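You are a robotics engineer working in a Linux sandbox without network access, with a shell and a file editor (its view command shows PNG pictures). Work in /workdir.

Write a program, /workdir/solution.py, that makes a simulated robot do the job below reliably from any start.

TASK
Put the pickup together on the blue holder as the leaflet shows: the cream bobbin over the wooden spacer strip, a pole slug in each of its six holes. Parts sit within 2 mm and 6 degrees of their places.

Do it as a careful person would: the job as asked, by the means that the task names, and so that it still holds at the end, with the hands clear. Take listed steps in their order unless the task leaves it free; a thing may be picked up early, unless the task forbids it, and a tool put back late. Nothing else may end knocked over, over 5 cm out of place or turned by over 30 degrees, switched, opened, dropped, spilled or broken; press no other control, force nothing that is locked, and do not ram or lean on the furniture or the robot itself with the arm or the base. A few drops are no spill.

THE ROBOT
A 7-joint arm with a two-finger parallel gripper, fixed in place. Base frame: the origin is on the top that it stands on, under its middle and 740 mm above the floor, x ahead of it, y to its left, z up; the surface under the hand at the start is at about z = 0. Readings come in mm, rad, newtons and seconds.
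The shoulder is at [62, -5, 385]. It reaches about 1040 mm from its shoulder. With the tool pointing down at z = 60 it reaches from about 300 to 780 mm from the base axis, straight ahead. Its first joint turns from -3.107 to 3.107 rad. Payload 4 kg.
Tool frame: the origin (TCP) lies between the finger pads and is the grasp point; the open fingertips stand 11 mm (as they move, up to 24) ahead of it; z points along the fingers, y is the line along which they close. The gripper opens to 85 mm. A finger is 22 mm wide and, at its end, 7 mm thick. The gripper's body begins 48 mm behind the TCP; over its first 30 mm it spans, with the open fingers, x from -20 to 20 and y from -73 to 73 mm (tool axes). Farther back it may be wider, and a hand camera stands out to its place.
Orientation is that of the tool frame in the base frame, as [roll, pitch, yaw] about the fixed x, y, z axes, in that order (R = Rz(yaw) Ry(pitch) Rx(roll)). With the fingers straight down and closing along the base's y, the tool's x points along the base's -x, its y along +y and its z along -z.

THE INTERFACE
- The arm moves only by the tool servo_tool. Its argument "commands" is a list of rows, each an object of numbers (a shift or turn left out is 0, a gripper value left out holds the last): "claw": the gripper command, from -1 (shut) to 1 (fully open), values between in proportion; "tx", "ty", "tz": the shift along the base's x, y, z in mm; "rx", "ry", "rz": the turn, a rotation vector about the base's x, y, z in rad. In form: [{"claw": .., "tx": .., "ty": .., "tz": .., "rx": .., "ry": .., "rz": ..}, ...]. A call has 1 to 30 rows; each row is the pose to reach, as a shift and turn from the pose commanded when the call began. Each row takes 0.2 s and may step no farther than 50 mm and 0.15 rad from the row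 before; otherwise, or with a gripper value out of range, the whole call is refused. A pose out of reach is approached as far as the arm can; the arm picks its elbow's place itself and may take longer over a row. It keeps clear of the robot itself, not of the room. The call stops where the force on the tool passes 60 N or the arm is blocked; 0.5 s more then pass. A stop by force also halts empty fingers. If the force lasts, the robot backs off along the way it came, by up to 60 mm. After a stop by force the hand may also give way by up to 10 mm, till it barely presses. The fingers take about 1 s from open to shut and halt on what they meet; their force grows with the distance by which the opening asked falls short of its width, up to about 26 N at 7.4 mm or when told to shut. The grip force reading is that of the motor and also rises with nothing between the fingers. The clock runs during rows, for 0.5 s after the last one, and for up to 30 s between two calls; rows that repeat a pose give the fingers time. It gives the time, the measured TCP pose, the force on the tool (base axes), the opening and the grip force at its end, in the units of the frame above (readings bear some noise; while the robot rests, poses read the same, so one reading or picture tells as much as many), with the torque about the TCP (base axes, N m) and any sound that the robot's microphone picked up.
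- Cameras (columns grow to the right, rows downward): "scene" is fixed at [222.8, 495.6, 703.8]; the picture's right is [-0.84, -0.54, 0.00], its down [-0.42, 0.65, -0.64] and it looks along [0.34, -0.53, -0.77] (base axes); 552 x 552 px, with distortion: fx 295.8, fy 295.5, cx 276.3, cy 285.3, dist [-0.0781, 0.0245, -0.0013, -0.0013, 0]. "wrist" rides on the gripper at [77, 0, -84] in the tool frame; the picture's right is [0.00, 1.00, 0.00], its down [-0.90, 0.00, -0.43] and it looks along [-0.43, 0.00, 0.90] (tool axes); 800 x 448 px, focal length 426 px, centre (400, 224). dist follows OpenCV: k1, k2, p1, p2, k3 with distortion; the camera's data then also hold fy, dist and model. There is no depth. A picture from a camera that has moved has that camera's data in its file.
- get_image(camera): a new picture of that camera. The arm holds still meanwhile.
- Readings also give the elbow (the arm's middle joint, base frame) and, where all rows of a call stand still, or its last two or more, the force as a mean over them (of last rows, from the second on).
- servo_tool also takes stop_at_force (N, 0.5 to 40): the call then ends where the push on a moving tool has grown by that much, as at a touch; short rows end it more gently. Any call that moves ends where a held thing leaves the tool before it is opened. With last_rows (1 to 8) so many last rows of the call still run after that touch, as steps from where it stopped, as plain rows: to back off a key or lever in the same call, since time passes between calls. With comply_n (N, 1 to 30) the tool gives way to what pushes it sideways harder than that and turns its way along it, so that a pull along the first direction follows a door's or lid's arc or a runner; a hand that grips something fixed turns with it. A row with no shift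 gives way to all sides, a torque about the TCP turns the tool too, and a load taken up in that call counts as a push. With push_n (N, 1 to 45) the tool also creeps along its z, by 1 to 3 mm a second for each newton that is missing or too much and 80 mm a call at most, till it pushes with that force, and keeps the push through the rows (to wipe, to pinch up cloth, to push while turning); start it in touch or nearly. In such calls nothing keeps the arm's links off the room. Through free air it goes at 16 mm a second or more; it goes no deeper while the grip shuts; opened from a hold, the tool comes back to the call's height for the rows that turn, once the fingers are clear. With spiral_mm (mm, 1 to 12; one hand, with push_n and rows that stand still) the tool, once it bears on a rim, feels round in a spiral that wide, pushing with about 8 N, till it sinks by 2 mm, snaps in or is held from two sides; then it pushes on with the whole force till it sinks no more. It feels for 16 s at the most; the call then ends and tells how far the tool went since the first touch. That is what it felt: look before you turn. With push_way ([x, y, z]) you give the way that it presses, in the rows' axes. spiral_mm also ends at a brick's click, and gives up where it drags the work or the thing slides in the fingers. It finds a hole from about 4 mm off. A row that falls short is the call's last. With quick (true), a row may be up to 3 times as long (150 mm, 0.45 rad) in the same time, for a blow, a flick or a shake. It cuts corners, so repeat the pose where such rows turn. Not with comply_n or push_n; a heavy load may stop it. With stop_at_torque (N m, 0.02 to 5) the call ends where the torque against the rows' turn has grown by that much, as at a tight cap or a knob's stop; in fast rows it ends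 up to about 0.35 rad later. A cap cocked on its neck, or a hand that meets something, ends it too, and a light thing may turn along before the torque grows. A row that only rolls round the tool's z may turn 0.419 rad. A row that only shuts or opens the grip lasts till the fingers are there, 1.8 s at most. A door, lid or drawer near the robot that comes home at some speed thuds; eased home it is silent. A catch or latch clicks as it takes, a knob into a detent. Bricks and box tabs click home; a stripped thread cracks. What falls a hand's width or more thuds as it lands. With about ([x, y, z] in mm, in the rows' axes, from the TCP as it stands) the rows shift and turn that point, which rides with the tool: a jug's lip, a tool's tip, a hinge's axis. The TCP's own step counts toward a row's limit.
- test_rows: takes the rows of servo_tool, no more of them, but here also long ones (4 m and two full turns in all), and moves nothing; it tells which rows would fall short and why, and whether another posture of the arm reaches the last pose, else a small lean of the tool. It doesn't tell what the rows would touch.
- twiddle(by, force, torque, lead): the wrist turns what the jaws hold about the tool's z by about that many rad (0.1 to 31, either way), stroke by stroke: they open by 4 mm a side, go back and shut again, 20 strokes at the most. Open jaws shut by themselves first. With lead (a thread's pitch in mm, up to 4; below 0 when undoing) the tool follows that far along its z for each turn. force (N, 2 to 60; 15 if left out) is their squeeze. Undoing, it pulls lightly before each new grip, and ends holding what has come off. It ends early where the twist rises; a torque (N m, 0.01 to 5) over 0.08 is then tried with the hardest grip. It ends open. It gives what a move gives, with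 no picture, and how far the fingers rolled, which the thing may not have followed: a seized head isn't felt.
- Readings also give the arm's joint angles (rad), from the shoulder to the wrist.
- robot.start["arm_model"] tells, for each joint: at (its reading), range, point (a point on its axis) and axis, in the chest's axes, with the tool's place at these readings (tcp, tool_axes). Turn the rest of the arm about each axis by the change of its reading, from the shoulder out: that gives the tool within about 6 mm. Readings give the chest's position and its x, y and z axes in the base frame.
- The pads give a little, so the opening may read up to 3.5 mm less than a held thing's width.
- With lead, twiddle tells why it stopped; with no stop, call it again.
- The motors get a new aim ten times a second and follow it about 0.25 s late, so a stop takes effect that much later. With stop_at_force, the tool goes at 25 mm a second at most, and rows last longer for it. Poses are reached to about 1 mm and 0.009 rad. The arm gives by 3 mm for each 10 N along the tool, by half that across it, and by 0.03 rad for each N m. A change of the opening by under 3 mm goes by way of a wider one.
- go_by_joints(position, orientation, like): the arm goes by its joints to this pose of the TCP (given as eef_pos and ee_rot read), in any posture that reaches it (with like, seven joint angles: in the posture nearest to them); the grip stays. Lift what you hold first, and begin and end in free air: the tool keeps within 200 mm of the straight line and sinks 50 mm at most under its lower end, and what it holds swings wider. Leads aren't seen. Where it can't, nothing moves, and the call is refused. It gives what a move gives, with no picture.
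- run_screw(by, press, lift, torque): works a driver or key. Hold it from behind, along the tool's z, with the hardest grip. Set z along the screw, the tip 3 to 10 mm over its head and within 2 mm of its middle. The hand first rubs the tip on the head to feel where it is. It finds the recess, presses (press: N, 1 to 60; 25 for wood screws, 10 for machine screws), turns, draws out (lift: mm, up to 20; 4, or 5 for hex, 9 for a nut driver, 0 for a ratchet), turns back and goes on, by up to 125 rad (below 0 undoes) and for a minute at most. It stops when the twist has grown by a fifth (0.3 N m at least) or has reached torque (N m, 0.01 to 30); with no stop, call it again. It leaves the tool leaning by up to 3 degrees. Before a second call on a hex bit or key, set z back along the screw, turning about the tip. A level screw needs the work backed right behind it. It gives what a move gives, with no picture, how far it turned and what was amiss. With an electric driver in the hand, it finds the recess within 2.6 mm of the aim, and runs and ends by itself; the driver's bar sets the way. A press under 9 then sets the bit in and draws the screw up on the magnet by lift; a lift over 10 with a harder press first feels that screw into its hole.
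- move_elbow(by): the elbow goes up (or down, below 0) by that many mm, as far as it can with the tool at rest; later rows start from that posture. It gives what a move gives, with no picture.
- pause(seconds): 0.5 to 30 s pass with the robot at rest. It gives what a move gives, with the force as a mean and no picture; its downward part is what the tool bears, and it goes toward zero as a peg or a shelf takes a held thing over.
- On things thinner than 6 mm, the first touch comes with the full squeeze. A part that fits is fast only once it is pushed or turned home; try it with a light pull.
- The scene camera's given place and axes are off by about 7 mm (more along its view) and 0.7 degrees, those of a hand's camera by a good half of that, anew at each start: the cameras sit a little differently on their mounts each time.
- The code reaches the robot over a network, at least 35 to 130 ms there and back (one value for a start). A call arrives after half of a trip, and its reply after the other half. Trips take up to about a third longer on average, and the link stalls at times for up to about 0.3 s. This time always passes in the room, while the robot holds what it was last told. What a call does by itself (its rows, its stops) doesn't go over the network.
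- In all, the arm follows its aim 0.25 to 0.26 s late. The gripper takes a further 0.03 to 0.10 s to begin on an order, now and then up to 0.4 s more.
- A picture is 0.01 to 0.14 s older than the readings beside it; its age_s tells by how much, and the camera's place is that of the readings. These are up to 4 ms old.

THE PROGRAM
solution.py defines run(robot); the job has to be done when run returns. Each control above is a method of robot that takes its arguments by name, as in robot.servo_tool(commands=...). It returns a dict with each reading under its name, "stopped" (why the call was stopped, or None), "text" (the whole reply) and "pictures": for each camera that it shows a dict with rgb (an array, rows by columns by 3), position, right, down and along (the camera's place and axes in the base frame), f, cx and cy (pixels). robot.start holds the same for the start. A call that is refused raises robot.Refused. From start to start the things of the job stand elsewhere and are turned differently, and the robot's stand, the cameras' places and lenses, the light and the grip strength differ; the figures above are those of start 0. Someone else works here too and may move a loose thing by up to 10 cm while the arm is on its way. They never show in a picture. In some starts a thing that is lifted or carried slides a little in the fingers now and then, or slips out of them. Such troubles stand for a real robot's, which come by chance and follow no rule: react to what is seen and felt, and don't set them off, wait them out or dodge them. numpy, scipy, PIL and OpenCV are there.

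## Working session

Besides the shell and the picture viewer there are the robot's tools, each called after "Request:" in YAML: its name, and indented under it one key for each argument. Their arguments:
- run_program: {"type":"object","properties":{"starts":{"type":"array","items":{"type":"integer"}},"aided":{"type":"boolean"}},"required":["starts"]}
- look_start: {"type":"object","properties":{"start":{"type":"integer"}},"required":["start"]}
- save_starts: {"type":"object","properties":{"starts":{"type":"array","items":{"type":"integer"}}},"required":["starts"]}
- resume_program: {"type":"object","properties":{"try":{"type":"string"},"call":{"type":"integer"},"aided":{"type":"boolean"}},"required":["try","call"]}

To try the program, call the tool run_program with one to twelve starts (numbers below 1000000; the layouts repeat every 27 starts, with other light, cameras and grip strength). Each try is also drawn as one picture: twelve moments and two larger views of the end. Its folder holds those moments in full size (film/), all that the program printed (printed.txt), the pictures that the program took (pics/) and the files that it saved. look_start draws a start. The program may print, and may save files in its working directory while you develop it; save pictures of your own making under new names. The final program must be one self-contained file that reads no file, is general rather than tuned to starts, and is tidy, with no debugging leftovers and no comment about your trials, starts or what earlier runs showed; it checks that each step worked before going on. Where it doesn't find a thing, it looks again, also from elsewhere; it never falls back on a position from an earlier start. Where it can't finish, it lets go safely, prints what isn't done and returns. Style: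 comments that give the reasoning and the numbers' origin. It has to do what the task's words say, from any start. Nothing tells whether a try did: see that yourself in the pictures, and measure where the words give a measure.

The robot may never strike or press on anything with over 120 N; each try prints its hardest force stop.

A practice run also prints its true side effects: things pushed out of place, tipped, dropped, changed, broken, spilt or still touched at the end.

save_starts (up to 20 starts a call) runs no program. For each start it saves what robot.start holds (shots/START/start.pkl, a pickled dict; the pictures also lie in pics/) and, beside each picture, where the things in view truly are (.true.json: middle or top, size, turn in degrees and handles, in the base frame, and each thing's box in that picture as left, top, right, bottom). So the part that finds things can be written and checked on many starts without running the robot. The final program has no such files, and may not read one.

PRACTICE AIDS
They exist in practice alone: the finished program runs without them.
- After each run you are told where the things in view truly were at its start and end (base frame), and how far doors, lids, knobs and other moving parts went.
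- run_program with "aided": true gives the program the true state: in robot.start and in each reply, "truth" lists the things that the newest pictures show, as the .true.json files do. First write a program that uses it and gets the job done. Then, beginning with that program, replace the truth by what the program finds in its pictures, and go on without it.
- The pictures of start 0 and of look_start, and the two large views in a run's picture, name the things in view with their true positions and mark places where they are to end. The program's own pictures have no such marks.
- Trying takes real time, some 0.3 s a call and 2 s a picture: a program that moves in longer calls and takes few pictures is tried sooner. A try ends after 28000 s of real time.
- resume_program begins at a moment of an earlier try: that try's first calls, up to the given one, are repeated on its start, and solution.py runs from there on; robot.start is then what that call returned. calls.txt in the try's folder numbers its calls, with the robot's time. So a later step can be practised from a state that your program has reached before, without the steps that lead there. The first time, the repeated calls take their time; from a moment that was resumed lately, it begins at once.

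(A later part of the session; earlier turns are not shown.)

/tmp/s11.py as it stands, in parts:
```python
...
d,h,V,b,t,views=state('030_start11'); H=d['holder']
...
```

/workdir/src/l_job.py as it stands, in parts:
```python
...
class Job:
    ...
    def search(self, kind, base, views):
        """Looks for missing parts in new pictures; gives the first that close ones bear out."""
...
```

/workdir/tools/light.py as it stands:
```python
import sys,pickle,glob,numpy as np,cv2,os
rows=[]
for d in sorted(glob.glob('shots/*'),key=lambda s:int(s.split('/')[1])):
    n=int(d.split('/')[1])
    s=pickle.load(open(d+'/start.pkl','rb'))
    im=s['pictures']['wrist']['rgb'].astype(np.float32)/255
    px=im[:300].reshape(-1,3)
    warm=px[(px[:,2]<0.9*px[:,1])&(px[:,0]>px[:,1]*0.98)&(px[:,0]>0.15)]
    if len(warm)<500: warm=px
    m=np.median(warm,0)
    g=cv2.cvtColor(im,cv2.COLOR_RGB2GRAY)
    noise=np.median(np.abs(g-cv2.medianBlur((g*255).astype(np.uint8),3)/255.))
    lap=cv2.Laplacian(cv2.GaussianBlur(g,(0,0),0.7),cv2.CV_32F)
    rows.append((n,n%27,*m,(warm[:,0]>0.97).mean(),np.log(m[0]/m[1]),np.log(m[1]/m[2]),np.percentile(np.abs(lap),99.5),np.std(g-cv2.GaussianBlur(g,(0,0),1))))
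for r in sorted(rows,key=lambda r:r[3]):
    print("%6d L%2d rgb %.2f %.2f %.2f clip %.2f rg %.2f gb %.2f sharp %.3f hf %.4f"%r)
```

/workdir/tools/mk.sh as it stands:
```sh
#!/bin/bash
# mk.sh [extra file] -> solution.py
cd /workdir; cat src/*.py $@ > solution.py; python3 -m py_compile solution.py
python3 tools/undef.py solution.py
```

Request:
save_starts:
  starts: [220,221,222,223,224,225,226,227,228,229,230,231,232,233,234,235,236,237,238,239]

```text
shots/220: start.pkl, pics/000_scene.true.json, pics/000_wrist.true.json
shots/221: start.pkl, pics/000_scene.true.json, pics/000_wrist.true.json
shots/222: start.pkl, pics/000_scene.true.json, pics/000_wrist.true.json
shots/223: start.pkl, pics/000_scene.true.json, pics/000_wrist.true.json
shots/224: start.pkl, pics/000_scene.true.json, pics/000_wrist.true.json
shots/225: start.pkl, pics/000_scene.true.json, pics/000_wrist.true.json
shots/226: start.pkl, pics/000_scene.true.json, pics/000_wrist.true.json
shots/227: start.pkl, pics/000_scene.true.json, pics/000_wrist.true.json
shots/228: start.pkl, pics/000_scene.true.json, pics/000_wrist.true.json
shots/229: start.pkl, pics/000_scene.true.json, pics/000_wrist.true.json
shots/230: start.pkl, pics/000_scene.true.json, pics/000_wrist.true.json
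shots/231: start.pkl, pics/000_scene.true.json, pics/000_wrist.true.json
shots/232: start.pkl, pics/000_scene.true.json, pics/000_wrist.true.json
shots/233: start.pkl, pics/000_scene.true.json, pics/000_wrist.true.json
shots/234: start.pkl, pics/000_scene.true.json, pics/000_wrist.true.json
shots/235: start.pkl, pics/000_scene.true.json, pics/000_wrist.true.json
shots/236: start.pkl, pics/000_scene.true.json, pics/000_wrist.true.json
shots/237: start.pkl, pics/000_scene.true.json, pics/000_wrist.true.json
shots/238: start.pkl, pics/000_scene.true.json, pics/000_wrist.true.json
shots/239: start.pkl, pics/000_scene.true.json, pics/000_wrist.true.json
```

Request:
save_starts:
  starts: [240,241,242,243,244,245,246,247,248,249,250,251,252,253,254,255,256,257,258,259]

```text
shots/240: start.pkl, pics/000_scene.true.json, pics/000_wrist.true.json
shots/241: start.pkl, pics/000_scene.true.json, pics/000_wrist.true.json
shots/242: start.pkl, pics/000_scene.true.json, pics/000_wrist.true.json
shots/243: start.pkl, pics/000_scene.true.json, pics/000_wrist.true.json
shots/244: start.pkl, pics/000_scene.true.json, pics/000_wrist.true.json
shots/245: start.pkl, pics/000_scene.true.json, pics/000_wrist.true.json
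shots/246: start.pkl, pics/000_scene.true.json, pics/000_wrist.true.json
shots/247: start.pkl, pics/000_scene.true.json, pics/000_wrist.true.json
shots/248: start.pkl, pics/000_scene.true.json, pics/000_wrist.true.json
shots/249: start.pkl, pics/000_scene.true.json, pics/000_wrist.true.json
shots/250: start.pkl, pics/000_scene.true.json, pics/000_wrist.true.json
shots/251: start.pkl, pics/000_scene.true.json, pics/000_wrist.true.json
shots/252: start.pkl, pics/000_scene.true.json, pics/000_wrist.true.json
shots/253: start.pkl, pics/000_scene.true.json, pics/000_wrist.true.json
shots/254: start.pkl, pics/000_scene.true.json, pics/000_wrist.true.json
shots/255: start.pkl, pics/000_scene.true.json, pics/000_wrist.true.json
shots/256: start.pkl, pics/000_scene.true.json, pics/000_wrist.true.json
shots/257: start.pkl, pics/000_scene.true.json, pics/000_wrist.true.json
shots/258: start.pkl, pics/000_scene.true.json, pics/000_wrist.true.json
shots/259: start.pkl, pics/000_scene.true.json, pics/000_wrist.true.json
```

Request:
save_starts:
  starts: [260,261,262,263,264,265,266,267,268,269,270,271,272,273,274,275,276,277,278,279]

```text
shots/260: start.pkl, pics/000_scene.true.json, pics/000_wrist.true.json
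shots/261: start.pkl, pics/000_scene.true.json, pics/000_wrist.true.json
shots/262: start.pkl, pics/000_scene.true.json, pics/000_wrist.true.json
shots/263: start.pkl, pics/000_scene.true.json, pics/000_wrist.true.json
shots/264: start.pkl, pics/000_scene.true.json, pics/000_wrist.true.json
shots/265: start.pkl, pics/000_scene.true.json, pics/000_wrist.true.json
shots/266: start.pkl, pics/000_scene.true.json, pics/000_wrist.true.json
shots/267: start.pkl, pics/000_scene.true.json, pics/000_wrist.true.json
shots/268: start.pkl, pics/000_scene.true.json, pics/000_wrist.true.json
shots/269: start.pkl, pics/000_scene.true.json, pics/000_wrist.true.json
shots/270: start.pkl, pics/000_scene.true.json, pics/000_wrist.true.json
shots/271: start.pkl, pics/000_scene.true.json, pics/000_wrist.true.json
shots/272: start.pkl, pics/000_scene.true.json, pics/000_wrist.true.json
shots/273: start.pkl, pics/000_scene.true.json, pics/000_wrist.true.json
shots/274: start.pkl, pics/000_scene.true.json, pics/000_wrist.true.json
shots/275: start.pkl, pics/000_scene.true.json, pics/000_wrist.true.json
shots/276: start.pkl, pics/000_scene.true.json, pics/000_wrist.true.json
shots/277: start.pkl, pics/000_scene.true.json, pics/000_wrist.true.json
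shots/278: start.pkl, pics/000_scene.true.json, pics/000_wrist.true.json
shots/279: start.pkl, pics/000_scene.true.json, pics/000_wrist.true.json
```

Request:
save_starts:
  starts: [280,281,282,283,284,285,286,287,288,289,290,291,292,293,294,295,296,297,298,299]

```text
shots/280: start.pkl, pics/000_scene.true.json, pics/000_wrist.true.json
shots/281: start.pkl, pics/000_scene.true.json, pics/000_wrist.true.json
shots/282: start.pkl, pics/000_scene.true.json, pics/000_wrist.true.json
shots/283: start.pkl, pics/000_scene.true.json, pics/000_wrist.true.json
shots/284: start.pkl, pics/000_scene.true.json, pics/000_wrist.true.json
shots/285: start.pkl, pics/000_scene.true.json, pics/000_wrist.true.json
shots/286: start.pkl, pics/000_scene.true.json, pics/000_wrist.true.json
shots/287: start.pkl, pics/000_scene.true.json, pics/000_wrist.true.json
shots/288: start.pkl, pics/000_scene.true.json, pics/000_wrist.true.json
shots/289: start.pkl, pics/000_scene.true.json, pics/000_wrist.true.json
shots/290: start.pkl, pics/000_scene.true.json, pics/000_wrist.true.json
shots/291: start.pkl, pics/000_scene.true.json, pics/000_wrist.true.json
shots/292: start.pkl, pics/000_scene.true.json, pics/000_wrist.true.json
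shots/293: start.pkl, pics/000_scene.true.json, pics/000_wrist.true.json
shots/294: start.pkl, pics/000_scene.true.json, pics/000_wrist.true.json
shots/295: start.pkl, pics/000_scene.true.json, pics/000_wrist.true.json
shots/296: start.pkl, pics/000_scene.true.json, pics/000_wrist.true.json
shots/297: start.pkl, pics/000_scene.true.json, pics/000_wrist.true.json
shots/298: start.pkl, pics/000_scene.true.json, pics/000_wrist.true.json
shots/299: start.pkl, pics/000_scene.true.json, pics/000_wrist.true.json
```

```bash
cd /workdir && python3 tools/light.py > /tmp/light.txt; head -8 /tmp/light.txt; echo ...; tail -14 /tmp/light.txt; echo; echo blur; sort -k13 -n /tmp/light.txt | awk '{print}' | sort -t'p' -k3 | head -0; python3 - <<'E'
import re
rows=[l for l in open('/tmp/light.txt')]
def g(l,k): return float(re.search(k+r' ([-\d.]+)',l).group(1))
for k in ('sharp','rg','gb'):
    s=sorted(rows,key=lambda l:g(l,' '+k))
    print(k); print(''.join(s[:4]+s[-3:]))
E
```

```text
    16 L16 rgb 0.53 0.41 0.27 clip 0.00 rg 0.25 gb 0.43 sharp 0.200 hf 0.0221
   221 L 5 rgb 0.52 0.41 0.27 clip 0.00 rg 0.23 gb 0.41 sharp 0.165 hf 0.0179
   241 L25 rgb 0.53 0.42 0.27 clip 0.00 rg 0.24 gb 0.43 sharp 0.189 hf 0.0197
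   255 L12 rgb 0.49 0.42 0.33 clip 0.00 rg 0.14 gb 0.24 sharp 0.102 hf 0.0096
    20 L20 rgb 0.50 0.43 0.30 clip 0.00 rg 0.14 gb 0.36 sharp 0.130 hf 0.0152
   274 L 4 rgb 0.55 0.44 0.27 clip 0.00 rg 0.23 gb 0.46 sharp 0.147 hf 0.0153
   289 L19 rgb 0.60 0.44 0.27 clip 0.01 rg 0.31 gb 0.48 sharp 0.115 hf 0.0114
   227 L11 rgb 0.59 0.44 0.26 clip 0.00 rg 0.28 gb 0.52 sharp 0.136 hf 0.0140
...
    11 L11 rgb 0.85 0.66 0.42 clip 0.34 rg 0.26 gb 0.45 sharp 0.122 hf 0.0119
     4 L 4 rgb 0.75 0.67 0.48 clip 0.12 rg 0.12 gb 0.33 sharp 0.169 hf 0.0156
   248 L 5 rgb 0.83 0.67 0.43 clip 0.12 rg 0.22 gb 0.44 sharp 0.194 hf 0.0205
    24 L24 rgb 0.78 0.67 0.53 clip 0.04 rg 0.14 gb 0.24 sharp 0.106 hf 0.0100
   266 L23 rgb 0.85 0.67 0.45 clip 0.19 rg 0.23 gb 0.39 sharp 0.363 hf 0.0477
   254 L11 rgb 0.84 0.69 0.46 clip 0.21 rg 0.20 gb 0.39 sharp 0.251 hf 0.0288
   280 L10 rgb 0.89 0.69 0.48 clip 0.40 rg 0.25 gb 0.36 sharp 0.360 hf 0.0445
   229 L13 rgb 0.81 0.69 0.51 clip 0.26 rg 0.15 gb 0.31 sharp 0.293 hf 0.0352
   268 L25 rgb 0.87 0.70 0.47 clip 0.37 rg 0.22 gb 0.40 sharp 0.285 hf 0.0347
   297 L 0 rgb 0.88 0.70 0.47 clip 0.29 rg 0.22 gb 0.41 sharp 0.226 hf 0.0250
   293 L23 rgb 0.88 0.72 0.47 clip 0.33 rg 0.21 gb 0.41 sharp 0.249 hf 0.0259
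   238 L22 rgb 0.80 0.73 0.60 clip 0.31 rg 0.09 gb 0.21 sharp 0.196 hf 0.0201
   242 L26 rgb 0.90 0.78 0.62 clip 0.40 rg 0.14 gb 0.22 sharp 0.266 hf 0.0277
   233 L17 rgb 0.99 0.82 0.56 clip 0.56 rg 0.18 gb 0.38 sharp 0.261 hf 0.0291

blur
sharp
   204 L15 rgb 0.59 0.51 0.36 clip 0.00 rg 0.16 gb 0.33 sharp 0.069 hf 0.0067
   272 L 2 rgb 0.62 0.55 0.42 clip 0.00 rg 0.11 gb 0.27 sharp 0.094 hf 0.0097
   299 L 2 rgb 0.55 0.51 0.40 clip 0.00 rg 0.07 gb 0.24 sharp 0.095 hf 0.0094
   237 L21 rgb 0.56 0.46 0.33 clip 0.00 rg 0.19 gb 0.32 sharp 0.097 hf 0.0096
     9 L 9 rgb 0.69 0.56 0.38 clip 0.02 rg 0.20 gb 0.40 sharp 0.328 hf 0.0422
   280 L10 rgb 0.89 0.69 0.48 clip 0.40 rg 0.25 gb 0.36 sharp 0.360 hf 0.0445
   266 L23 rgb 0.85 0.67 0.45 clip 0.19 rg 0.23 gb 0.39 sharp 0.363 hf 0.0477

rg
   296 L26 rgb 0.64 0.62 0.51 clip 0.03 rg 0.04 gb 0.19 sharp 0.137 hf 0.0136
   282 L12 rgb 0.49 0.47 0.36 clip 0.00 rg 0.05 gb 0.25 sharp 0.183 hf 0.0202
   200 L11 rgb 0.53 0.50 0.41 clip 0.00 rg 0.06 gb 0.20 sharp 0.129 hf 0.0126
   299 L 2 rgb 0.55 0.51 0.40 clip 0.00 rg 0.07 gb 0.24 sharp 0.095 hf 0.0094
   292 L22 rgb 0.60 0.45 0.27 clip 0.05 rg 0.28 gb 0.52 sharp 0.290 hf 0.0353
   249 L 6 rgb 0.71 0.54 0.40 clip 0.07 rg 0.28 gb 0.31 sharp 0.186 hf 0.0205
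   289 L19 rgb 0.60 0.44 0.27 clip 0.01 rg 0.31 gb 0.48 sharp 0.115 hf 0.0114

gb
   296 L26 rgb 0.64 0.62 0.51 clip 0.03 rg 0.04 gb 0.19 sharp 0.137 hf 0.0136
   200 L11 rgb 0.53 0.50 0.41 clip 0.00 rg 0.06 gb 0.20 sharp 0.129 hf 0.0126
   231 L15 rgb 0.70 0.62 0.50 clip 0.02 rg 0.13 gb 0.20 sharp 0.204 hf 0.0233
   238 L22 rgb 0.80 0.73 0.60 clip 0.31 rg 0.09 gb 0.21 sharp 0.196 hf 0.0201
   284 L14 rgb 0.69 0.53 0.33 clip 0.00 rg 0.27 gb 0.49 sharp 0.158 hf 0.0162
   227 L11 rgb 0.59 0.44 0.26 clip 0.00 rg 0.28 gb 0.52 sharp 0.136 hf 0.0140
   292 L22 rgb 0.60 0.45 0.27 clip 0.05 rg 0.28 gb 0.52 sharp 0.290 hf 0.0353
```

```bash
cd /workdir && tools/mk.sh tools/spy.py tools/dev_run.py; cat tools/dev_run.py tools/spy.py tools/lg.sh; df -h /workdir | tail -1
```

```text
UNDEFINED x in top
UNDEFINED out in top
UNDEFINED back in top
UNDEFINED sphere in top
UNDEFINED k in top


_run=run
def run(robot):
    robot=Spy(robot); t=time.time(); jobs=[]
    out=open('out.txt','w')
    import builtins
    def pr(*a,**k):
        builtins.print(*a,file=out,flush=True)
        if a and not str(a[0]).startswith((' ','=','[')): builtins.print(*a)
    globals()['print']=pr
    init=Job.__init__
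    def keep(s,r): init(s,r); jobs.append(s)
    Job.__init__=keep
    try:
        _run(robot); print('t',round(time.time()-t),'cpu',round(time.process_time()),'calls',robot.calls)
    except Exception: print(traceback.format_exc()[-600:])
    finally: dump(jobs[0].bench,robot)

import pickle, time, traceback
np.set_printoptions(precision=2,suppress=True,linewidth=200)
class Spy:
    def __init__(s,robot): s.r=robot; s.truth={}; s.last={}; s.start=robot.start; s.Refused=robot.Refused; s.note(robot.start); s.calls=0
    def note(s,g):
        for t in g.get('truth',[]) or []:
            s.truth[(t['name'],tuple(t['centre']))]=t; s.last[t['name']]=t
        if 'truth' in g: s.now=g['truth']
        return g
    def __getattr__(s,k):
        f=getattr(s.r,k)
        def call(**a):
            s.calls+=1
            g=s.note(f(**a))
            if g.get('stopped') and 'stop_at_force' not in a: print('  STOP',s.calls,k,g['stopped'][:90],np.round(g['eef_pos']))
            if 'elbow' in g and g['elbow'][2]<330: print('  LOW ELBOW',s.calls,k,np.round(g['elbow']))
            return g
        return call
ALL=[]
_look=Hand.look
def _logged(self):
    v=_look(self); ALL.append(dict(jpg=cv2.imencode(".jpg",v.rgb,[cv2.IMWRITE_JPEG_QUALITY,98,cv2.IMWRITE_JPEG_SAMPLING_FACTOR,cv2.IMWRITE_JPEG_SAMPLING_FACTOR_444])[1],given=v.given,f=v.f,centre=v.centre,width=v.width,tag=self.robot.calls,truth=[t for t in getattr(self.robot,'now',[]) if any(k in t['name'] for k in ('slug','bobbin','magnet','spacer','baseplate'))])); return v
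Hand.look=_logged
def dump(bench,spy,name='log.pkl',**more):
    pickle.dump(dict(log=ALL,truth=list(spy.truth.values()),holder=bench.holder,mount=bench.hand.mount_error,**more),open(name,'wb'))
def f6(o): return f'{o[:3].round(2)} {np.degrees(o[3:]).round(1)}'
NAMES={'baseplate':('pickup baseplate',11),'spacer strip':('spacer strip',2),'magnet':('bar magnet',2),'black bobbin':('black bobbin',6.5),'cream bobbin':('cream bobbin',6),'pole slug':('pole slug',7)}
def dev_true(job,part,frame=np.eye(4)):
    name,z=NAMES[part.kind.name]; c=apply(part.pose,[0,0,z])
    L=[t for t in getattr(job.hand.robot,'now',[]) if t['name']==name]
    if not L: return 'T:none'
    t=min(L,key=lambda t:np.linalg.norm(t['centre']-c))
    return f"T:{((t['centre']-c)@frame[:3,:3]).round(1)} tilt {t['tilt']}"
#!/bin/bash
# lg.sh run from-pattern lines
sed -n "/$2/,\$p" /workdir/runs/$1/out.txt | grep -v "^\[" | sed 's/pole slug/slug/; s/\[ */[/g; s/  */ /g; s/ *\]/]/g; s/np.float64//g; s/array//g; s/-0\. /0 /g; s/0\. /0 /g' | cut -c1-150 | head -${3:-60}
/dev/vda        252G   11G   71G  13% /
```

Request:
run_program:
  starts: [1014,233,242,280,204,255,289,296,1011]
  aided: true

```text
start 1014: the program ran to its end; ended at 580 s after 548 calls; force stops 0; side effects: none; picture: runs/042_start1014/film.png
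truly, at the start (base frame, mm): pickup baseplate middle [593.0, 418.0, 20.0], turned -126.0 degrees; bar magnet middle [519.0, 490.0, 6.0], turned -2.0 degrees; spacer strip middle [610.0, 331.0, 19.0], turned 180.0 degrees; black bobbin middle [309.0, 313.0, 15.0], turned -160.0 degrees; cream bobbin middle [506.0, 300.0, 14.0], turned -35.0 degrees; pole slug middle [628.0, 506.0, 7.0], turned -131.0 degrees; pole slug middle [568.0, 515.0, 7.0], turned 25.0 degrees; pickup holder middle [470.0, 395.0, 20.0], turned 180.0 degrees; knob box middle [405.0, 250.0, 11.0], turned 176.0 degrees; pickup parts board middle [470.0, 395.0, 9.0], turned 180.0 degrees; string box middle [405.0, 172.0, 9.0], turned -177.0 degrees; tailpiece middle [520.0, 190.0, 7.0], turned 177.0 degrees; green mailer left inner wall middle [296.0, 175.0, 2.0], turned to -0.0 degrees (shut 90.0, open 0.0); green mailer left front ear middle [217.0, 256.0, 2.0], turned to -0.0 degrees (shut 90.0, open 0.0); green mailer left wall top middle [263.0, 175.0, 2.0], turned to -0.0 degrees (shut 90.0, open 0.0); saddle bridge middle [583.0, 190.0, 7.0], turned -177.0 degrees
truly, at the end (base frame, mm): pickup baseplate middle [471.0, 395.0, 36.0], turned -179.0 degrees; black bobbin middle [471.0, 405.0, 45.0], turned -179.0 degrees; cream bobbin middle [471.0, 386.0, 44.0], turned 1.0 degrees; pole slug middle [456.0, 386.0, 45.0], turned -45.0 degrees; pole slug middle [446.0, 386.0, 45.0], turned -10.0 degrees; pole slug middle [486.0, 386.0, 45.0], turned 45.0 degrees; pole slug middle [496.0, 386.0, 45.0], turned 45.0 degrees; pole slug middle [476.0, 386.0, 45.0], turned 103.0 degrees; pole slug middle [466.0, 386.0, 45.0], turned -44.0 degrees; knob box middle [405.0, 250.0, 11.0], turned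 176.0 degrees; pickup holder middle [470.0, 395.0, 20.0], turned -180.0 degrees; pickup parts board middle [470.0, 395.0, 9.0], turned -180.0 degrees; string box middle [405.0, 172.0, 9.0], turned -177.0 degrees; tailpiece middle [520.0, 190.0, 7.0], turned 177.0 degrees; green mailer left inner wall middle [296.0, 175.0, 2.0], turned to -0.0 degrees (shut 90.0, open 0.0); saddle bridge middle [583.0, 190.0, 7.0], turned -177.0 degrees
truly, parts that move: green mailer left inner wall turns from 90 (shut) to 0 (open) degrees: -0 at the start, -0 to -0 on the way, -0 at the end; green mailer left front ear turns from 90 (shut) to 0 (open) degrees: -0 at the start, -0 to -0 on the way, -0 at the end; green mailer left wall top turns from 90 (shut) to 0 (open) degrees: -0 at the start, -0 to -0 on the way, -0 at the end; green mailer left outer wall turns from 90 (shut) to 0 (open) degrees: -0 at the start, -0 to -0 on the way, -0 at the end; green mailer left back ear turns from 90 (shut) to 0 (open) degrees: 0 at the start, 0 to 0 on the way, 0 at the end; green mailer front wall turns from 90 (shut) to 0 (open) degrees: 0 at the start, 0 to 0 on the way, 0 at the end; green mailer back wall turns from 90 (shut) to 0 (open) degrees: -0 at the start, -0 to -0 on the way, -0 at the end; green mailer right front ear turns from 90 (shut) to 0 (open) degrees: -0 at the start, -0 to -0 on the way, -0 at the end
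The pickup is put together.
t 1631 cpu 63 calls 548

start 233: the program ran to its end; ended at 1504 s after 1091 calls; force stops 0; side effects: none; picture: runs/042_start233/film.png
truly, at the start (base frame, mm): pickup baseplate middle [618.0, -202.0, 11.0], turned 132.0 degrees; bar magnet middle [745.0, -52.0, 10.0], turned -171.0 degrees; spacer strip middle [665.0, -197.0, 19.0], turned 135.0 degrees; black bobbin middle [530.0, -85.0, 15.0], turned 142.0 degrees; cream bobbin middle [395.0, 38.0, 11.0], turned 48.0 degrees; pole slug middle [672.0, 34.0, 7.0], turned 33.0 degrees; pole slug middle [774.0, -92.0, 16.0], turned 20.0 degrees; pole slug middle [480.0, -181.0, 7.0], turned -112.0 degrees; pole slug middle [543.0, -161.0, 7.0], turned 104.0 degrees; pole slug middle [590.0, 115.0, 7.0], turned -72.0 degrees; pole slug middle [560.0, 143.0, 7.0], turned 102.0 degrees; tailpiece middle [502.0, -233.0, 7.0], turned 132.0 degrees; thumbwheel middle [403.0, -318.0, 25.0], turned 135.0 degrees; saddle bridge middle [547.0, -278.0, 7.0], turned 138.0 degrees; string box middle [408.0, -165.0, 9.0], turned 138.0 degrees; dome knob middle [476.0, -348.0, 9.0], turned 135.0 degrees
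truly, at the end (base frame, mm): pickup baseplate middle [612.0, -54.0, 36.0], turned 135.0 degrees; black bobbin middle [619.0, -47.0, 45.0], turned 134.0 degrees; cream bobbin middle [605.0, -61.0, 44.0], turned 135.0 degrees; pole slug middle [609.0, -64.0, 45.0], turned 87.0 degrees; pole slug middle [623.0, -79.0, 45.0], turned -39.0 degrees; pole slug middle [616.0, -71.0, 45.0], turned 67.0 degrees; pole slug middle [602.0, -57.0, 45.0], turned 179.0 degrees; pickup holder middle [612.0, -53.0, 20.0], turned 135.0 degrees; pickup parts board middle [612.0, -53.0, 9.0], turned 135.0 degrees; knob box middle [463.0, -109.0, 11.0], turned 131.0 degrees; tailpiece middle [502.0, -233.0, 7.0], turned 132.0 degrees; saddle bridge middle [547.0, -278.0, 7.0], turned 138.0 degrees; string box middle [408.0, -165.0, 9.0], turned 138.0 degrees; dome knob middle [476.0, -348.0, 9.0], turned 135.0 degrees; green mailer left inner wall middle [333.0, -85.0, 2.0], turned to -0.0 degrees (shut 90.0, open 0.0); pick tin middle [354.0, -218.0, 9.0], turned 133.0 degrees
truly, parts that move: green mailer left front ear turns from 90 (shut) to 0 (open) degrees: -0 at the start, -0 to -0 on the way, -0 at the end; green mailer left inner wall turns from 90 (shut) to 0 (open) degrees: -0 at the start, -0 to -0 on the way, -0 at the end; green mailer left wall top turns from 90 (shut) to 0 (open) degrees: -0 at the start, -0 to -0 on the way, -0 at the end; green mailer left outer wall turns from 90 (shut) to 0 (open) degrees: -0 at the start, -0 to -0 on the way, -0 at the end; green mailer left back ear turns from 90 (shut) to 0 (open) degrees: 0 at the start, 0 to 0 on the way, 0 at the end; green mailer front wall turns from 90 (shut) to 0 (open) degrees: 0 at the start, 0 to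 0 on the way, 0 at the end; green mailer back wall turns from 90 (shut) to 0 (open) degrees: -0 at the start, -0 to -0 on the way, -0 at the end; green mailer right front ear turns from 90 (shut) to 0 (open) degrees: -0 at the start, -0 to -0 on the way, -0 at the end
pole slug: stopped in row 12: the held thing left the tool; the commanded pose is now the measured one
pole slug: it wasn't found
pole slug: it wasn't found
pole slug: the fingers didn't get it
pole slug: it wasn't found
Stopped: the pole slug couldn't be put in.
Not in place: pole slug.
t 3912 cpu 503 calls 1091

start 242: the program ran to its end; ended at 782 s after 587 calls; force stops 0; side effects: none; picture: runs/042_start242/film.png
truly, at the start (base frame, mm): pickup baseplate middle [743.0, -120.0, 20.0], turned 135.0 degrees; bar magnet middle [589.0, 94.0, 11.0], turned -62.0 degrees; spacer strip middle [665.0, -197.0, 19.0], turned 135.0 degrees; black bobbin middle [576.0, -224.0, 6.0], turned -151.0 degrees; cream bobbin middle [465.0, 153.0, 6.0], turned 65.0 degrees; pole slug middle [552.0, 169.0, 7.0], turned -49.0 degrees; pole slug middle [603.0, -162.0, 16.0], turned -30.0 degrees; pole slug middle [813.0, -89.0, 7.0], turned 136.0 degrees; pole slug middle [445.0, -30.0, 2.0], turned 148.0 degrees; pole slug middle [770.0, -73.0, 2.0], turned -45.0 degrees; knob box middle [463.0, -109.0, 11.0], turned 131.0 degrees; tailpiece middle [502.0, -233.0, 7.0], turned 132.0 degrees; string box middle [408.0, -165.0, 9.0], turned 138.0 degrees; saddle bridge middle [547.0, -278.0, 7.0], turned 138.0 degrees; pickup holder middle [612.0, -53.0, 20.0], turned 135.0 degrees; pickup parts board middle [612.0, -53.0, 9.0], turned 135.0 degrees
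truly, at the end (base frame, mm): pickup baseplate middle [612.0, -53.0, 36.0], turned 135.0 degrees; black bobbin middle [619.0, -46.0, 45.0], turned 135.0 degrees; cream bobbin middle [465.0, 153.0, 6.0], turned 65.0 degrees; pole slug middle [813.0, -89.0, 7.0], turned 136.0 degrees; pole slug middle [770.0, -73.0, 2.0], turned -45.0 degrees; pickup holder middle [612.0, -53.0, 20.0], turned 135.0 degrees; pickup parts board middle [612.0, -53.0, 9.0], turned 135.0 degrees; leaflet middle [929.0, -379.0, 133.0], turned 141.0 degrees; saddle bridge middle [547.0, -278.0, 7.0], turned 138.0 degrees; tailpiece middle [502.0, -233.0, 7.0], turned 132.0 degrees; knob box middle [463.0, -109.0, 11.0], turned 131.0 degrees; string box middle [408.0, -165.0, 9.0], turned 138.0 degrees; dome knob middle [476.0, -348.0, 9.0], turned 135.0 degrees; guitar body middle [665.0, -527.0, 32.0], turned 135.0 degrees
truly, parts that move: green mailer left front ear turns from 90 (shut) to 0 (open) degrees: -0 at the start, -0 to -0 on the way, -0 at the end; green mailer left inner wall turns from 90 (shut) to 0 (open) degrees: -0 at the start, -0 to -0 on the way, -0 at the end; green mailer left wall top turns from 90 (shut) to 0 (open) degrees: -0 at the start, -0 to -0 on the way, -0 at the end; green mailer left outer wall turns from 90 (shut) to 0 (open) degrees: -0 at the start, -0 to -0 on the way, -0 at the end; green mailer left back ear turns from 90 (shut) to 0 (open) degrees: 0 at the start, 0 to 0 on the way, 0 at the end; green mailer front wall turns from 90 (shut) to 0 (open) degrees: 0 at the start, 0 to 0 on the way, 0 at the end; green mailer back wall turns from 90 (shut) to 0 (open) degrees: -0 at the start, -0 to -0 on the way, -0 at the end; green mailer right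 front ear turns from 90 (shut) to 0 (open) degrees: -0 at the start, -0 to -0 on the way, -0 at the end
cream bobbin: it wasn't found
cream bobbin: it wasn't found
cream bobbin: it wasn't found
Stopped: the cream bobbin couldn't be put in.
Not in place: cream bobbin, pole slug, pole slug, pole slug, pole slug, pole slug, pole slug.
t 1949 cpu 155 calls 587

start 280: the program ran to its end; ended at 542 s after 520 calls; force stops 0; side effects: none; picture: runs/042_start280/film.png
truly, at the start (base frame, mm): pickup baseplate middle [654.0, 455.0, 20.0], turned 158.0 degrees; bar magnet middle [396.0, 363.0, 11.0], turned 4.0 degrees; spacer strip middle [660.0, 331.0, 19.0], turned -180.0 degrees; black bobbin middle [450.0, 479.0, 15.0], turned -72.0 degrees; cream bobbin middle [254.0, 432.0, 6.0], turned -84.0 degrees; pole slug middle [663.0, 253.0, 7.0], turned 41.0 degrees; pole slug middle [643.0, 403.0, 16.0], turned -48.0 degrees; pole slug middle [387.0, 260.0, 7.0], turned -40.0 degrees; pole slug middle [564.0, 472.0, 16.0], turned 50.0 degrees; pole slug middle [638.0, 312.0, 16.0], turned -109.0 degrees; pole slug middle [425.0, 337.0, 16.0], turned 68.0 degrees; pickup holder middle [520.0, 395.0, 20.0], turned -180.0 degrees; pickup parts board middle [520.0, 395.0, 9.0], turned -180.0 degrees; knob box middle [455.0, 250.0, 11.0], turned 176.0 degrees; green mailer left front ear middle [267.0, 256.0, 2.0], turned to -0.0 degrees (shut 90.0, open 0.0); green mailer left inner wall middle [346.0, 175.0, 2.0], turned to -0.0 degrees (shut 90.0, open 0.0)
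truly, at the end (base frame, mm): pickup baseplate middle [521.0, 395.0, 36.0], turned -180.0 degrees; black bobbin middle [521.0, 406.0, 45.0], turned -180.0 degrees; cream bobbin middle [521.0, 385.0, 45.0], turned 1.0 degrees; pole slug middle [536.0, 386.0, 45.0], turned 19.0 degrees; pole slug middle [526.0, 386.0, 45.0], turned -46.0 degrees; pole slug middle [506.0, 386.0, 45.0], turned -76.0 degrees; pole slug middle [546.0, 386.0, 45.0], turned 14.0 degrees; pole slug middle [496.0, 385.0, 45.0], turned -161.0 degrees; pole slug middle [516.0, 386.0, 45.0], turned 15.0 degrees; pickup holder middle [520.0, 395.0, 20.0], turned -180.0 degrees; pickup parts board middle [520.0, 395.0, 9.0], turned -180.0 degrees; knob box middle [455.0, 250.0, 11.0], turned 176.0 degrees; string box middle [455.0, 172.0, 9.0], turned -177.0 degrees; tailpiece middle [570.0, 190.0, 7.0], turned 177.0 degrees; saddle bridge middle [633.0, 190.0, 7.0], turned -177.0 degrees; green mailer left inner wall middle [346.0, 175.0, 2.0], turned to -0.0 degrees (shut 90.0, open 0.0)
truly, parts that move: green mailer left front ear turns from 90 (shut) to 0 (open) degrees: -0 at the start, -0 to -0 on the way, -0 at the end; green mailer left inner wall turns from 90 (shut) to 0 (open) degrees: -0 at the start, -0 to -0 on the way, -0 at the end; green mailer left wall top turns from 90 (shut) to 0 (open) degrees: -0 at the start, -0 to -0 on the way, -0 at the end; green mailer left outer wall turns from 90 (shut) to 0 (open) degrees: -0 at the start, -0 to -0 on the way, -0 at the end; green mailer left back ear turns from 90 (shut) to 0 (open) degrees: 0 at the start, 0 to 0 on the way, 0 at the end; green mailer front wall turns from 90 (shut) to 0 (open) degrees: 0 at the start, 0 to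 0 on the way, 0 at the end; green mailer back wall turns from 90 (shut) to 0 (open) degrees: -0 at the start, -0 to -0 on the way, -0 at the end; green mailer right front ear turns from 90 (shut) to 0 (open) degrees: -0 at the start, -0 to -0 on the way, -0 at the end
The pickup is put together.
t 1566 cpu 62 calls 520

start 204: the program ran to its end; ended at 598 s after 528 calls; force stops 0; side effects: none; picture: runs/042_start204/film.png
truly, at the start (base frame, mm): pickup baseplate middle [593.0, 418.0, 20.0], turned -126.0 degrees; bar magnet middle [519.0, 490.0, 6.0], turned -2.0 degrees; spacer strip middle [610.0, 331.0, 19.0], turned 180.0 degrees; black bobbin middle [309.0, 313.0, 15.0], turned -160.0 degrees; cream bobbin middle [506.0, 300.0, 14.0], turned -35.0 degrees; pole slug middle [189.0, 409.0, 7.0], turned 120.0 degrees; pole slug middle [272.0, 430.0, 16.0], turned 95.0 degrees; pole slug middle [416.0, 292.0, 7.0], turned -163.0 degrees; pole slug middle [243.0, 519.0, 7.0], turned 43.0 degrees; green mailer front wall middle [100.0, 257.0, 2.0], turned to 0.0 degrees (shut 90.0, open 0.0); green mailer right front ear middle [-17.0, 256.0, 2.0], turned to -0.0 degrees (shut 90.0, open 0.0); green mailer left front ear middle [217.0, 256.0, 2.0], turned to -0.0 degrees (shut 90.0, open 0.0); green mailer middle [100.0, 175.0, 2.0], turned 180.0 degrees; green mailer right outer wall middle [-29.0, 175.0, 2.0], turned to -0.0 degrees (shut 90.0, open 0.0); green mailer right wall top middle [-63.0, 175.0, 2.0], turned to -0.0 degrees (shut 90.0, open 0.0); green mailer left outer wall middle [229.0, 175.0, 2.0], turned to -0.0 degrees (shut 90.0, open 0.0)
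truly, at the end (base frame, mm): pickup baseplate middle [470.0, 396.0, 36.0], turned -180.0 degrees; black bobbin middle [470.0, 406.0, 45.0], turned -180.0 degrees; cream bobbin middle [470.0, 386.0, 45.0], turned 0.0 degrees; pole slug middle [495.0, 386.0, 45.0], turned -45.0 degrees; pole slug middle [456.0, 386.0, 45.0], turned -3.0 degrees; pole slug middle [465.0, 386.0, 45.0], turned 45.0 degrees; pole slug middle [485.0, 386.0, 45.0], turned 43.0 degrees; pole slug middle [475.0, 386.0, 45.0], turned 106.0 degrees; pole slug middle [445.0, 386.0, 45.0], turned -41.0 degrees; knob box middle [405.0, 250.0, 11.0], turned 176.0 degrees; pickup holder middle [470.0, 395.0, 20.0], turned -180.0 degrees; pickup parts board middle [470.0, 395.0, 9.0], turned -180.0 degrees; string box middle [405.0, 172.0, 9.0], turned -177.0 degrees; tailpiece middle [520.0, 190.0, 7.0], turned 177.0 degrees; green mailer left inner wall middle [296.0, 175.0, 2.0], turned to -0.0 degrees (shut 90.0, open 0.0); pick tin middle [405.0, 96.0, 9.0], turned 178.0 degrees
truly, parts that move: green mailer front wall turns from 90 (shut) to 0 (open) degrees: 0 at the start, 0 to 0 on the way, 0 at the end; green mailer right front ear turns from 90 (shut) to 0 (open) degrees: -0 at the start, -0 to -0 on the way, -0 at the end; green mailer left front ear turns from 90 (shut) to 0 (open) degrees: -0 at the start, -0 to -0 on the way, -0 at the end; green mailer right outer wall turns from 90 (shut) to 0 (open) degrees: -0 at the start, -0 to -0 on the way, -0 at the end; green mailer right wall top turns from 90 (shut) to 0 (open) degrees: -0 at the start, -0 to -0 on the way, -0 at the end; green mailer left outer wall turns from 90 (shut) to 0 (open) degrees: -0 at the start, -0 to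 -0 on the way, -0 at the end; green mailer left inner wall turns from 90 (shut) to 0 (open) degrees: -0 at the start, -0 to -0 on the way, -0 at the end; green mailer left wall top turns from 90 (shut) to 0 (open) degrees: -0 at the start, -0 to -0 on the way, -0 at the end
The pickup is put together.
t 1634 cpu 69 calls 528

start 255: the program ran to its end; ended at 638 s after 563 calls; force stops 0; side effects: none; picture: runs/042_start255/film.png
truly, at the start (base frame, mm): pickup baseplate middle [583.0, 477.0, 16.0], turned -69.0 degrees; bar magnet middle [311.0, 262.0, 2.0], turned 55.0 degrees; spacer strip middle [610.0, 331.0, 19.0], turned 180.0 degrees; black bobbin middle [180.0, 350.0, 6.0], turned 180.0 degrees; cream bobbin middle [470.0, 331.0, 15.0], turned 180.0 degrees; pole slug middle [352.0, 479.0, 16.0], turned 91.0 degrees; pole slug middle [452.0, 500.0, 2.0], turned 12.0 degrees; pole slug middle [314.0, 345.0, 16.0], turned 82.0 degrees; pole slug middle [460.0, 295.0, 7.0], turned -11.0 degrees; pole slug middle [420.0, 509.0, 7.0], turned 162.0 degrees; green mailer front wall middle [100.0, 257.0, 2.0], turned to 0.0 degrees (shut 90.0, open 0.0); green mailer right front ear middle [-17.0, 256.0, 2.0], turned to -0.0 degrees (shut 90.0, open 0.0); green mailer left front ear middle [217.0, 256.0, 2.0], turned to -0.0 degrees (shut 90.0, open 0.0)
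truly, at the end (base frame, mm): pickup baseplate middle [471.0, 396.0, 36.0], turned 180.0 degrees; black bobbin middle [471.0, 405.0, 45.0], turned -180.0 degrees; cream bobbin middle [471.0, 386.0, 44.0], turned -179.0 degrees; pole slug middle [456.0, 386.0, 45.0], turned -172.0 degrees; pole slug middle [496.0, 386.0, 45.0], turned 34.0 degrees; pole slug middle [446.0, 385.0, 45.0], turned 104.0 degrees; pole slug middle [476.0, 386.0, 45.0], turned 11.0 degrees; pole slug middle [466.0, 386.0, 45.0], turned -117.0 degrees; pole slug middle [486.0, 386.0, 45.0], turned 75.0 degrees; pickup holder middle [470.0, 395.0, 20.0], turned -180.0 degrees; pickup parts board middle [470.0, 395.0, 9.0], turned -180.0 degrees; knob box middle [405.0, 250.0, 11.0], turned 176.0 degrees; string box middle [405.0, 172.0, 9.0], turned -177.0 degrees; tailpiece middle [520.0, 190.0, 7.0], turned 177.0 degrees; saddle bridge middle [583.0, 190.0, 7.0], turned -177.0 degrees; green mailer left inner wall middle [296.0, 175.0, 2.0], turned to -0.0 degrees (shut 90.0, open 0.0)
truly, parts that move: green mailer front wall turns from 90 (shut) to 0 (open) degrees: 0 at the start, 0 to 0 on the way, 0 at the end; green mailer right front ear turns from 90 (shut) to 0 (open) degrees: -0 at the start, -0 to -0 on the way, -0 at the end; green mailer left front ear turns from 90 (shut) to 0 (open) degrees: -0 at the start, -0 to -0 on the way, -0 at the end; green mailer left inner wall turns from 90 (shut) to 0 (open) degrees: -0 at the start, -0 to -0 on the way, -0 at the end; green mailer left wall top turns from 90 (shut) to 0 (open) degrees: -0 at the start, -0 to -0 on the way, -0 at the end; green mailer left outer wall turns from 90 (shut) to 0 (open) degrees: -0 at the start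, -0 to -0 on the way, -0 at the end; green mailer left back ear turns from 90 (shut) to 0 (open) degrees: 0 at the start, 0 to 0 on the way, 0 at the end; green mailer back wall turns from 90 (shut) to 0 (open) degrees: -0 at the start, -0 to -0 on the way, -0 at the end
The pickup is put together.
t 1755 cpu 91 calls 563

start 289: the program ran to its end; ended at 887 s after 872 calls; force stops 0; side effects: none; picture: runs/042_start289/film.png
truly, at the start (base frame, mm): pickup baseplate middle [625.0, 413.0, 20.0], turned -35.0 degrees; bar magnet middle [671.0, 302.0, 10.0], turned 109.0 degrees; spacer strip middle [610.0, 331.0, 19.0], turned -180.0 degrees; black bobbin middle [290.0, 268.0, 6.0], turned 166.0 degrees; cream bobbin middle [493.0, 211.0, 9.0], turned 77.0 degrees; switch tip middle [510.0, -20.0, 23.0], turned -180.0 degrees; dome knob middle [583.0, -26.0, 9.0], turned -180.0 degrees; thumbwheel middle [510.0, 20.0, 25.0], turned 180.0 degrees; dome knob middle [583.0, 32.0, 9.0], turned -180.0 degrees; thumbwheel block middle [510.0, 20.0, 15.0], turned -180.0 degrees; thumbwheel middle [510.0, 60.0, 25.0], turned 180.0 degrees; dome knob middle [583.0, 90.0, 9.0], turned -180.0 degrees; pick tin middle [405.0, 96.0, 9.0], turned 178.0 degrees; leaflet middle [845.0, -214.0, 143.0], turned 180.0 degrees; tailpiece middle [509.0, 156.0, 7.0], turned 161.0 degrees; saddle bridge middle [583.0, 190.0, 7.0], turned -177.0 degrees
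truly, at the end (base frame, mm): pickup baseplate middle [470.0, 395.0, 36.0], turned 180.0 degrees; black bobbin middle [470.0, 405.0, 45.0], turned 180.0 degrees; cream bobbin middle [470.0, 384.0, 44.0], turned 0.0 degrees; pole slug middle [465.0, 385.0, 45.0], turned 157.0 degrees; pole slug middle [475.0, 385.0, 45.0], turned 23.0 degrees; pole slug middle [495.0, 385.0, 45.0], turned -15.0 degrees; pole slug middle [485.0, 385.0, 45.0], turned -13.0 degrees; pole slug middle [445.0, 385.0, 45.0], turned -82.0 degrees; pole slug middle [455.0, 385.0, 45.0], turned 169.0 degrees; knob box middle [405.0, 250.0, 11.0], turned 176.0 degrees; pickup holder middle [470.0, 395.0, 20.0], turned 180.0 degrees; pickup parts board middle [470.0, 395.0, 9.0], turned 180.0 degrees; string box middle [405.0, 172.0, 9.0], turned -177.0 degrees; tailpiece middle [509.0, 156.0, 7.0], turned 161.0 degrees; green mailer left inner wall middle [296.0, 175.0, 2.0], turned to -0.0 degrees (shut 90.0, open 0.0); saddle bridge middle [583.0, 190.0, 7.0], turned -177.0 degrees
truly, parts that move: green mailer left front ear turns from 90 (shut) to 0 (open) degrees: -0 at the start, -0 to -0 on the way, -0 at the end; green mailer left inner wall turns from 90 (shut) to 0 (open) degrees: -0 at the start, -0 to -0 on the way, -0 at the end; green mailer left wall top turns from 90 (shut) to 0 (open) degrees: -0 at the start, -0 to -0 on the way, -0 at the end; green mailer left outer wall turns from 90 (shut) to 0 (open) degrees: -0 at the start, -0 to -0 on the way, -0 at the end; green mailer left back ear turns from 90 (shut) to 0 (open) degrees: 0 at the start, 0 to 0 on the way, 0 at the end; green mailer front wall turns from 90 (shut) to 0 (open) degrees: 0 at the start, 0 to 0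 on the way, 0 at the end; green mailer back wall turns from 90 (shut) to 0 (open) degrees: -0 at the start, -0 to -0 on the way, -0 at the end; green mailer right front ear turns from 90 (shut) to 0 (open) degrees: -0 at the start, -0 to -0 on the way, -0 at the end
cream bobbin: the baseplate isn't seen where it was
cream bobbin: the baseplate isn't seen where it was
cream bobbin: it didn't go in
pole slug: stopped in row 13: the held thing left the tool; the commanded pose is now the measured one
The pickup is put together.
t 2555 cpu 118 calls 872

start 296: the program ran to its end; ended at 1543 s after 1084 calls; force stops 0; side effects: none; picture: runs/042_start296/film.png
truly, at the start (base frame, mm): pickup baseplate middle [743.0, -120.0, 20.0], turned 135.0 degrees; bar magnet middle [589.0, 94.0, 11.0], turned -62.0 degrees; black bobbin middle [576.0, -224.0, 6.0], turned -151.0 degrees; cream bobbin middle [465.0, 153.0, 6.0], turned 65.0 degrees; pole slug middle [552.0, 169.0, 7.0], turned -49.0 degrees; pole slug middle [813.0, -89.0, 7.0], turned 136.0 degrees; pole slug middle [770.0, -73.0, 2.0], turned -45.0 degrees; pickup holder middle [612.0, -53.0, 20.0], turned 135.0 degrees; pickup parts board middle [612.0, -53.0, 9.0], turned 135.0 degrees; green mailer left front ear middle [334.0, 27.0, 2.0], turned to -0.0 degrees (shut 90.0, open 0.0); green mailer front wall middle [252.0, 111.0, 2.0], turned to 0.0 degrees (shut 90.0, open 0.0)
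truly, at the end (base frame, mm): pickup baseplate middle [612.0, -53.0, 36.0], turned 135.0 degrees; black bobbin middle [619.0, -46.0, 45.0], turned 135.0 degrees; cream bobbin middle [606.0, -59.0, 44.0], turned 135.0 degrees; pole slug middle [616.0, -70.0, 45.0], turned 91.0 degrees; pole slug middle [602.0, -56.0, 45.0], turned -114.0 degrees; pole slug middle [623.0, -77.0, 45.0], turned -62.0 degrees; pole slug middle [609.0, -63.0, 45.0], turned -180.0 degrees; pole slug middle [588.0, -41.0, 45.0], turned -90.0 degrees; pole slug middle [595.0, -49.0, 45.0], turned -28.0 degrees; knob box middle [463.0, -109.0, 11.0], turned 131.0 degrees; pickup holder middle [612.0, -53.0, 20.0], turned 135.0 degrees; pickup parts board middle [612.0, -53.0, 9.0], turned 135.0 degrees; string box middle [408.0, -165.0, 9.0], turned 138.0 degrees; tailpiece middle [502.0, -233.0, 7.0], turned 132.0 degrees; green mailer left inner wall middle [333.0, -85.0, 2.0], turned to -0.0 degrees (shut 90.0, open 0.0); saddle bridge middle [547.0, -278.0, 7.0], turned 138.0 degrees
truly, parts that move: green mailer left front ear turns from 90 (shut) to 0 (open) degrees: -0 at the start, -0 to -0 on the way, -0 at the end; green mailer front wall turns from 90 (shut) to 0 (open) degrees: 0 at the start, 0 to 0 on the way, 0 at the end; green mailer left inner wall turns from 90 (shut) to 0 (open) degrees: -0 at the start, -0 to -0 on the way, -0 at the end; green mailer left wall top turns from 90 (shut) to 0 (open) degrees: -0 at the start, -0 to -0 on the way, -0 at the end; green mailer left outer wall turns from 90 (shut) to 0 (open) degrees: -0 at the start, -0 to -0 on the way, -0 at the end; green mailer left back ear turns from 90 (shut) to 0 (open) degrees: 0 at the start,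 0 to 0 on the way, 0 at the end; green mailer back wall turns from 90 (shut) to 0 (open) degrees: -0 at the start, -0 to -0 on the way, -0 at the end; green mailer right front ear turns from 90 (shut) to 0 (open) degrees: -0 at the start, -0 to -0 on the way, -0 at the end
cream bobbin: it isn't under the fingers
pole slug: the fingers didn't get it
pole slug: the fingers didn't get it
pole slug: the fingers didn't get it
pole slug: the fingers didn't get it
pole slug: the fingers didn't get it
pole slug: it wasn't found
The pickup is put together.
t 3954 cpu 477 calls 1084

start 1011: the program ran to its end; ended at 778 s after 653 calls; force stops 0; side effects: none; picture: runs/042_start1011/film.png
truly, at the start (base frame, mm): pickup baseplate middle [583.0, 477.0, 16.0], turned -69.0 degrees; bar magnet middle [311.0, 262.0, 2.0], turned 55.0 degrees; spacer strip middle [610.0, 331.0, 19.0], turned 180.0 degrees; black bobbin middle [180.0, 350.0, 6.0], turned 180.0 degrees; cream bobbin middle [470.0, 331.0, 15.0], turned 180.0 degrees; pole slug middle [701.0, 508.0, 7.0], turned 162.0 degrees; pole slug middle [352.0, 479.0, 16.0], turned 91.0 degrees; pole slug middle [452.0, 500.0, 2.0], turned 12.0 degrees; pole slug middle [314.0, 345.0, 16.0], turned 82.0 degrees; pole slug middle [460.0, 295.0, 7.0], turned -11.0 degrees; pole slug middle [420.0, 509.0, 7.0], turned 162.0 degrees; knob box middle [405.0, 250.0, 11.0], turned 176.0 degrees; string box middle [405.0, 172.0, 9.0], turned -177.0 degrees; tailpiece middle [520.0, 190.0, 7.0], turned 177.0 degrees; pick tin middle [405.0, 96.0, 9.0], turned 178.0 degrees; green mailer left inner wall middle [296.0, 175.0, 2.0], turned to -0.0 degrees (shut 90.0, open 0.0)
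truly, at the end (base frame, mm): pickup baseplate middle [470.0, 395.0, 36.0], turned -180.0 degrees; black bobbin middle [470.0, 404.0, 45.0], turned -180.0 degrees; cream bobbin middle [471.0, 385.0, 45.0], turned -180.0 degrees; pole slug middle [485.0, 385.0, 45.0], turned -173.0 degrees; pole slug middle [475.0, 385.0, 45.0], turned 34.0 degrees; pole slug middle [446.0, 385.0, 45.0], turned 102.0 degrees; pole slug middle [495.0, 385.0, 45.0], turned 8.0 degrees; pole slug middle [465.0, 385.0, 45.0], turned -105.0 degrees; pole slug middle [455.0, 385.0, 45.0], turned 79.0 degrees; pickup holder middle [470.0, 395.0, 20.0], turned -180.0 degrees; pickup parts board middle [470.0, 395.0, 9.0], turned -180.0 degrees; knob box middle [405.0, 250.0, 11.0], turned 176.0 degrees; string box middle [405.0, 172.0, 9.0], turned -177.0 degrees; tailpiece middle [520.0, 190.0, 7.0], turned 177.0 degrees; green mailer left inner wall middle [296.0, 175.0, 2.0], turned to -0.0 degrees (shut 90.0, open 0.0); green mailer left front ear middle [217.0, 256.0, 2.0], turned to -0.0 degrees (shut 90.0, open 0.0)
truly, parts that move: green mailer left inner wall turns from 90 (shut) to 0 (open) degrees: -0 at the start, -0 to -0 on the way, -0 at the end; green mailer left wall top turns from 90 (shut) to 0 (open) degrees: -0 at the start, -0 to -0 on the way, -0 at the end; green mailer left front ear turns from 90 (shut) to 0 (open) degrees: -0 at the start, -0 to -0 on the way, -0 at the end; green mailer left outer wall turns from 90 (shut) to 0 (open) degrees: -0 at the start, -0 to -0 on the way, -0 at the end; green mailer left back ear turns from 90 (shut) to 0 (open) degrees: 0 at the start, 0 to 0 on the way, 0 at the end; green mailer front wall turns from 90 (shut)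 to 0 (open) degrees: 0 at the start, 0 to 0 on the way, 0 at the end; green mailer back wall turns from 90 (shut) to 0 (open) degrees: -0 at the start, -0 to -0 on the way, -0 at the end; green mailer right front ear turns from 90 (shut) to 0 (open) degrees: -0 at the start, -0 to -0 on the way, -0 at the end
magnet: it isn't under the fingers
pole slug: the fingers didn't get it
The pickup is put together.
t 2153 cpu 125 calls 653
```

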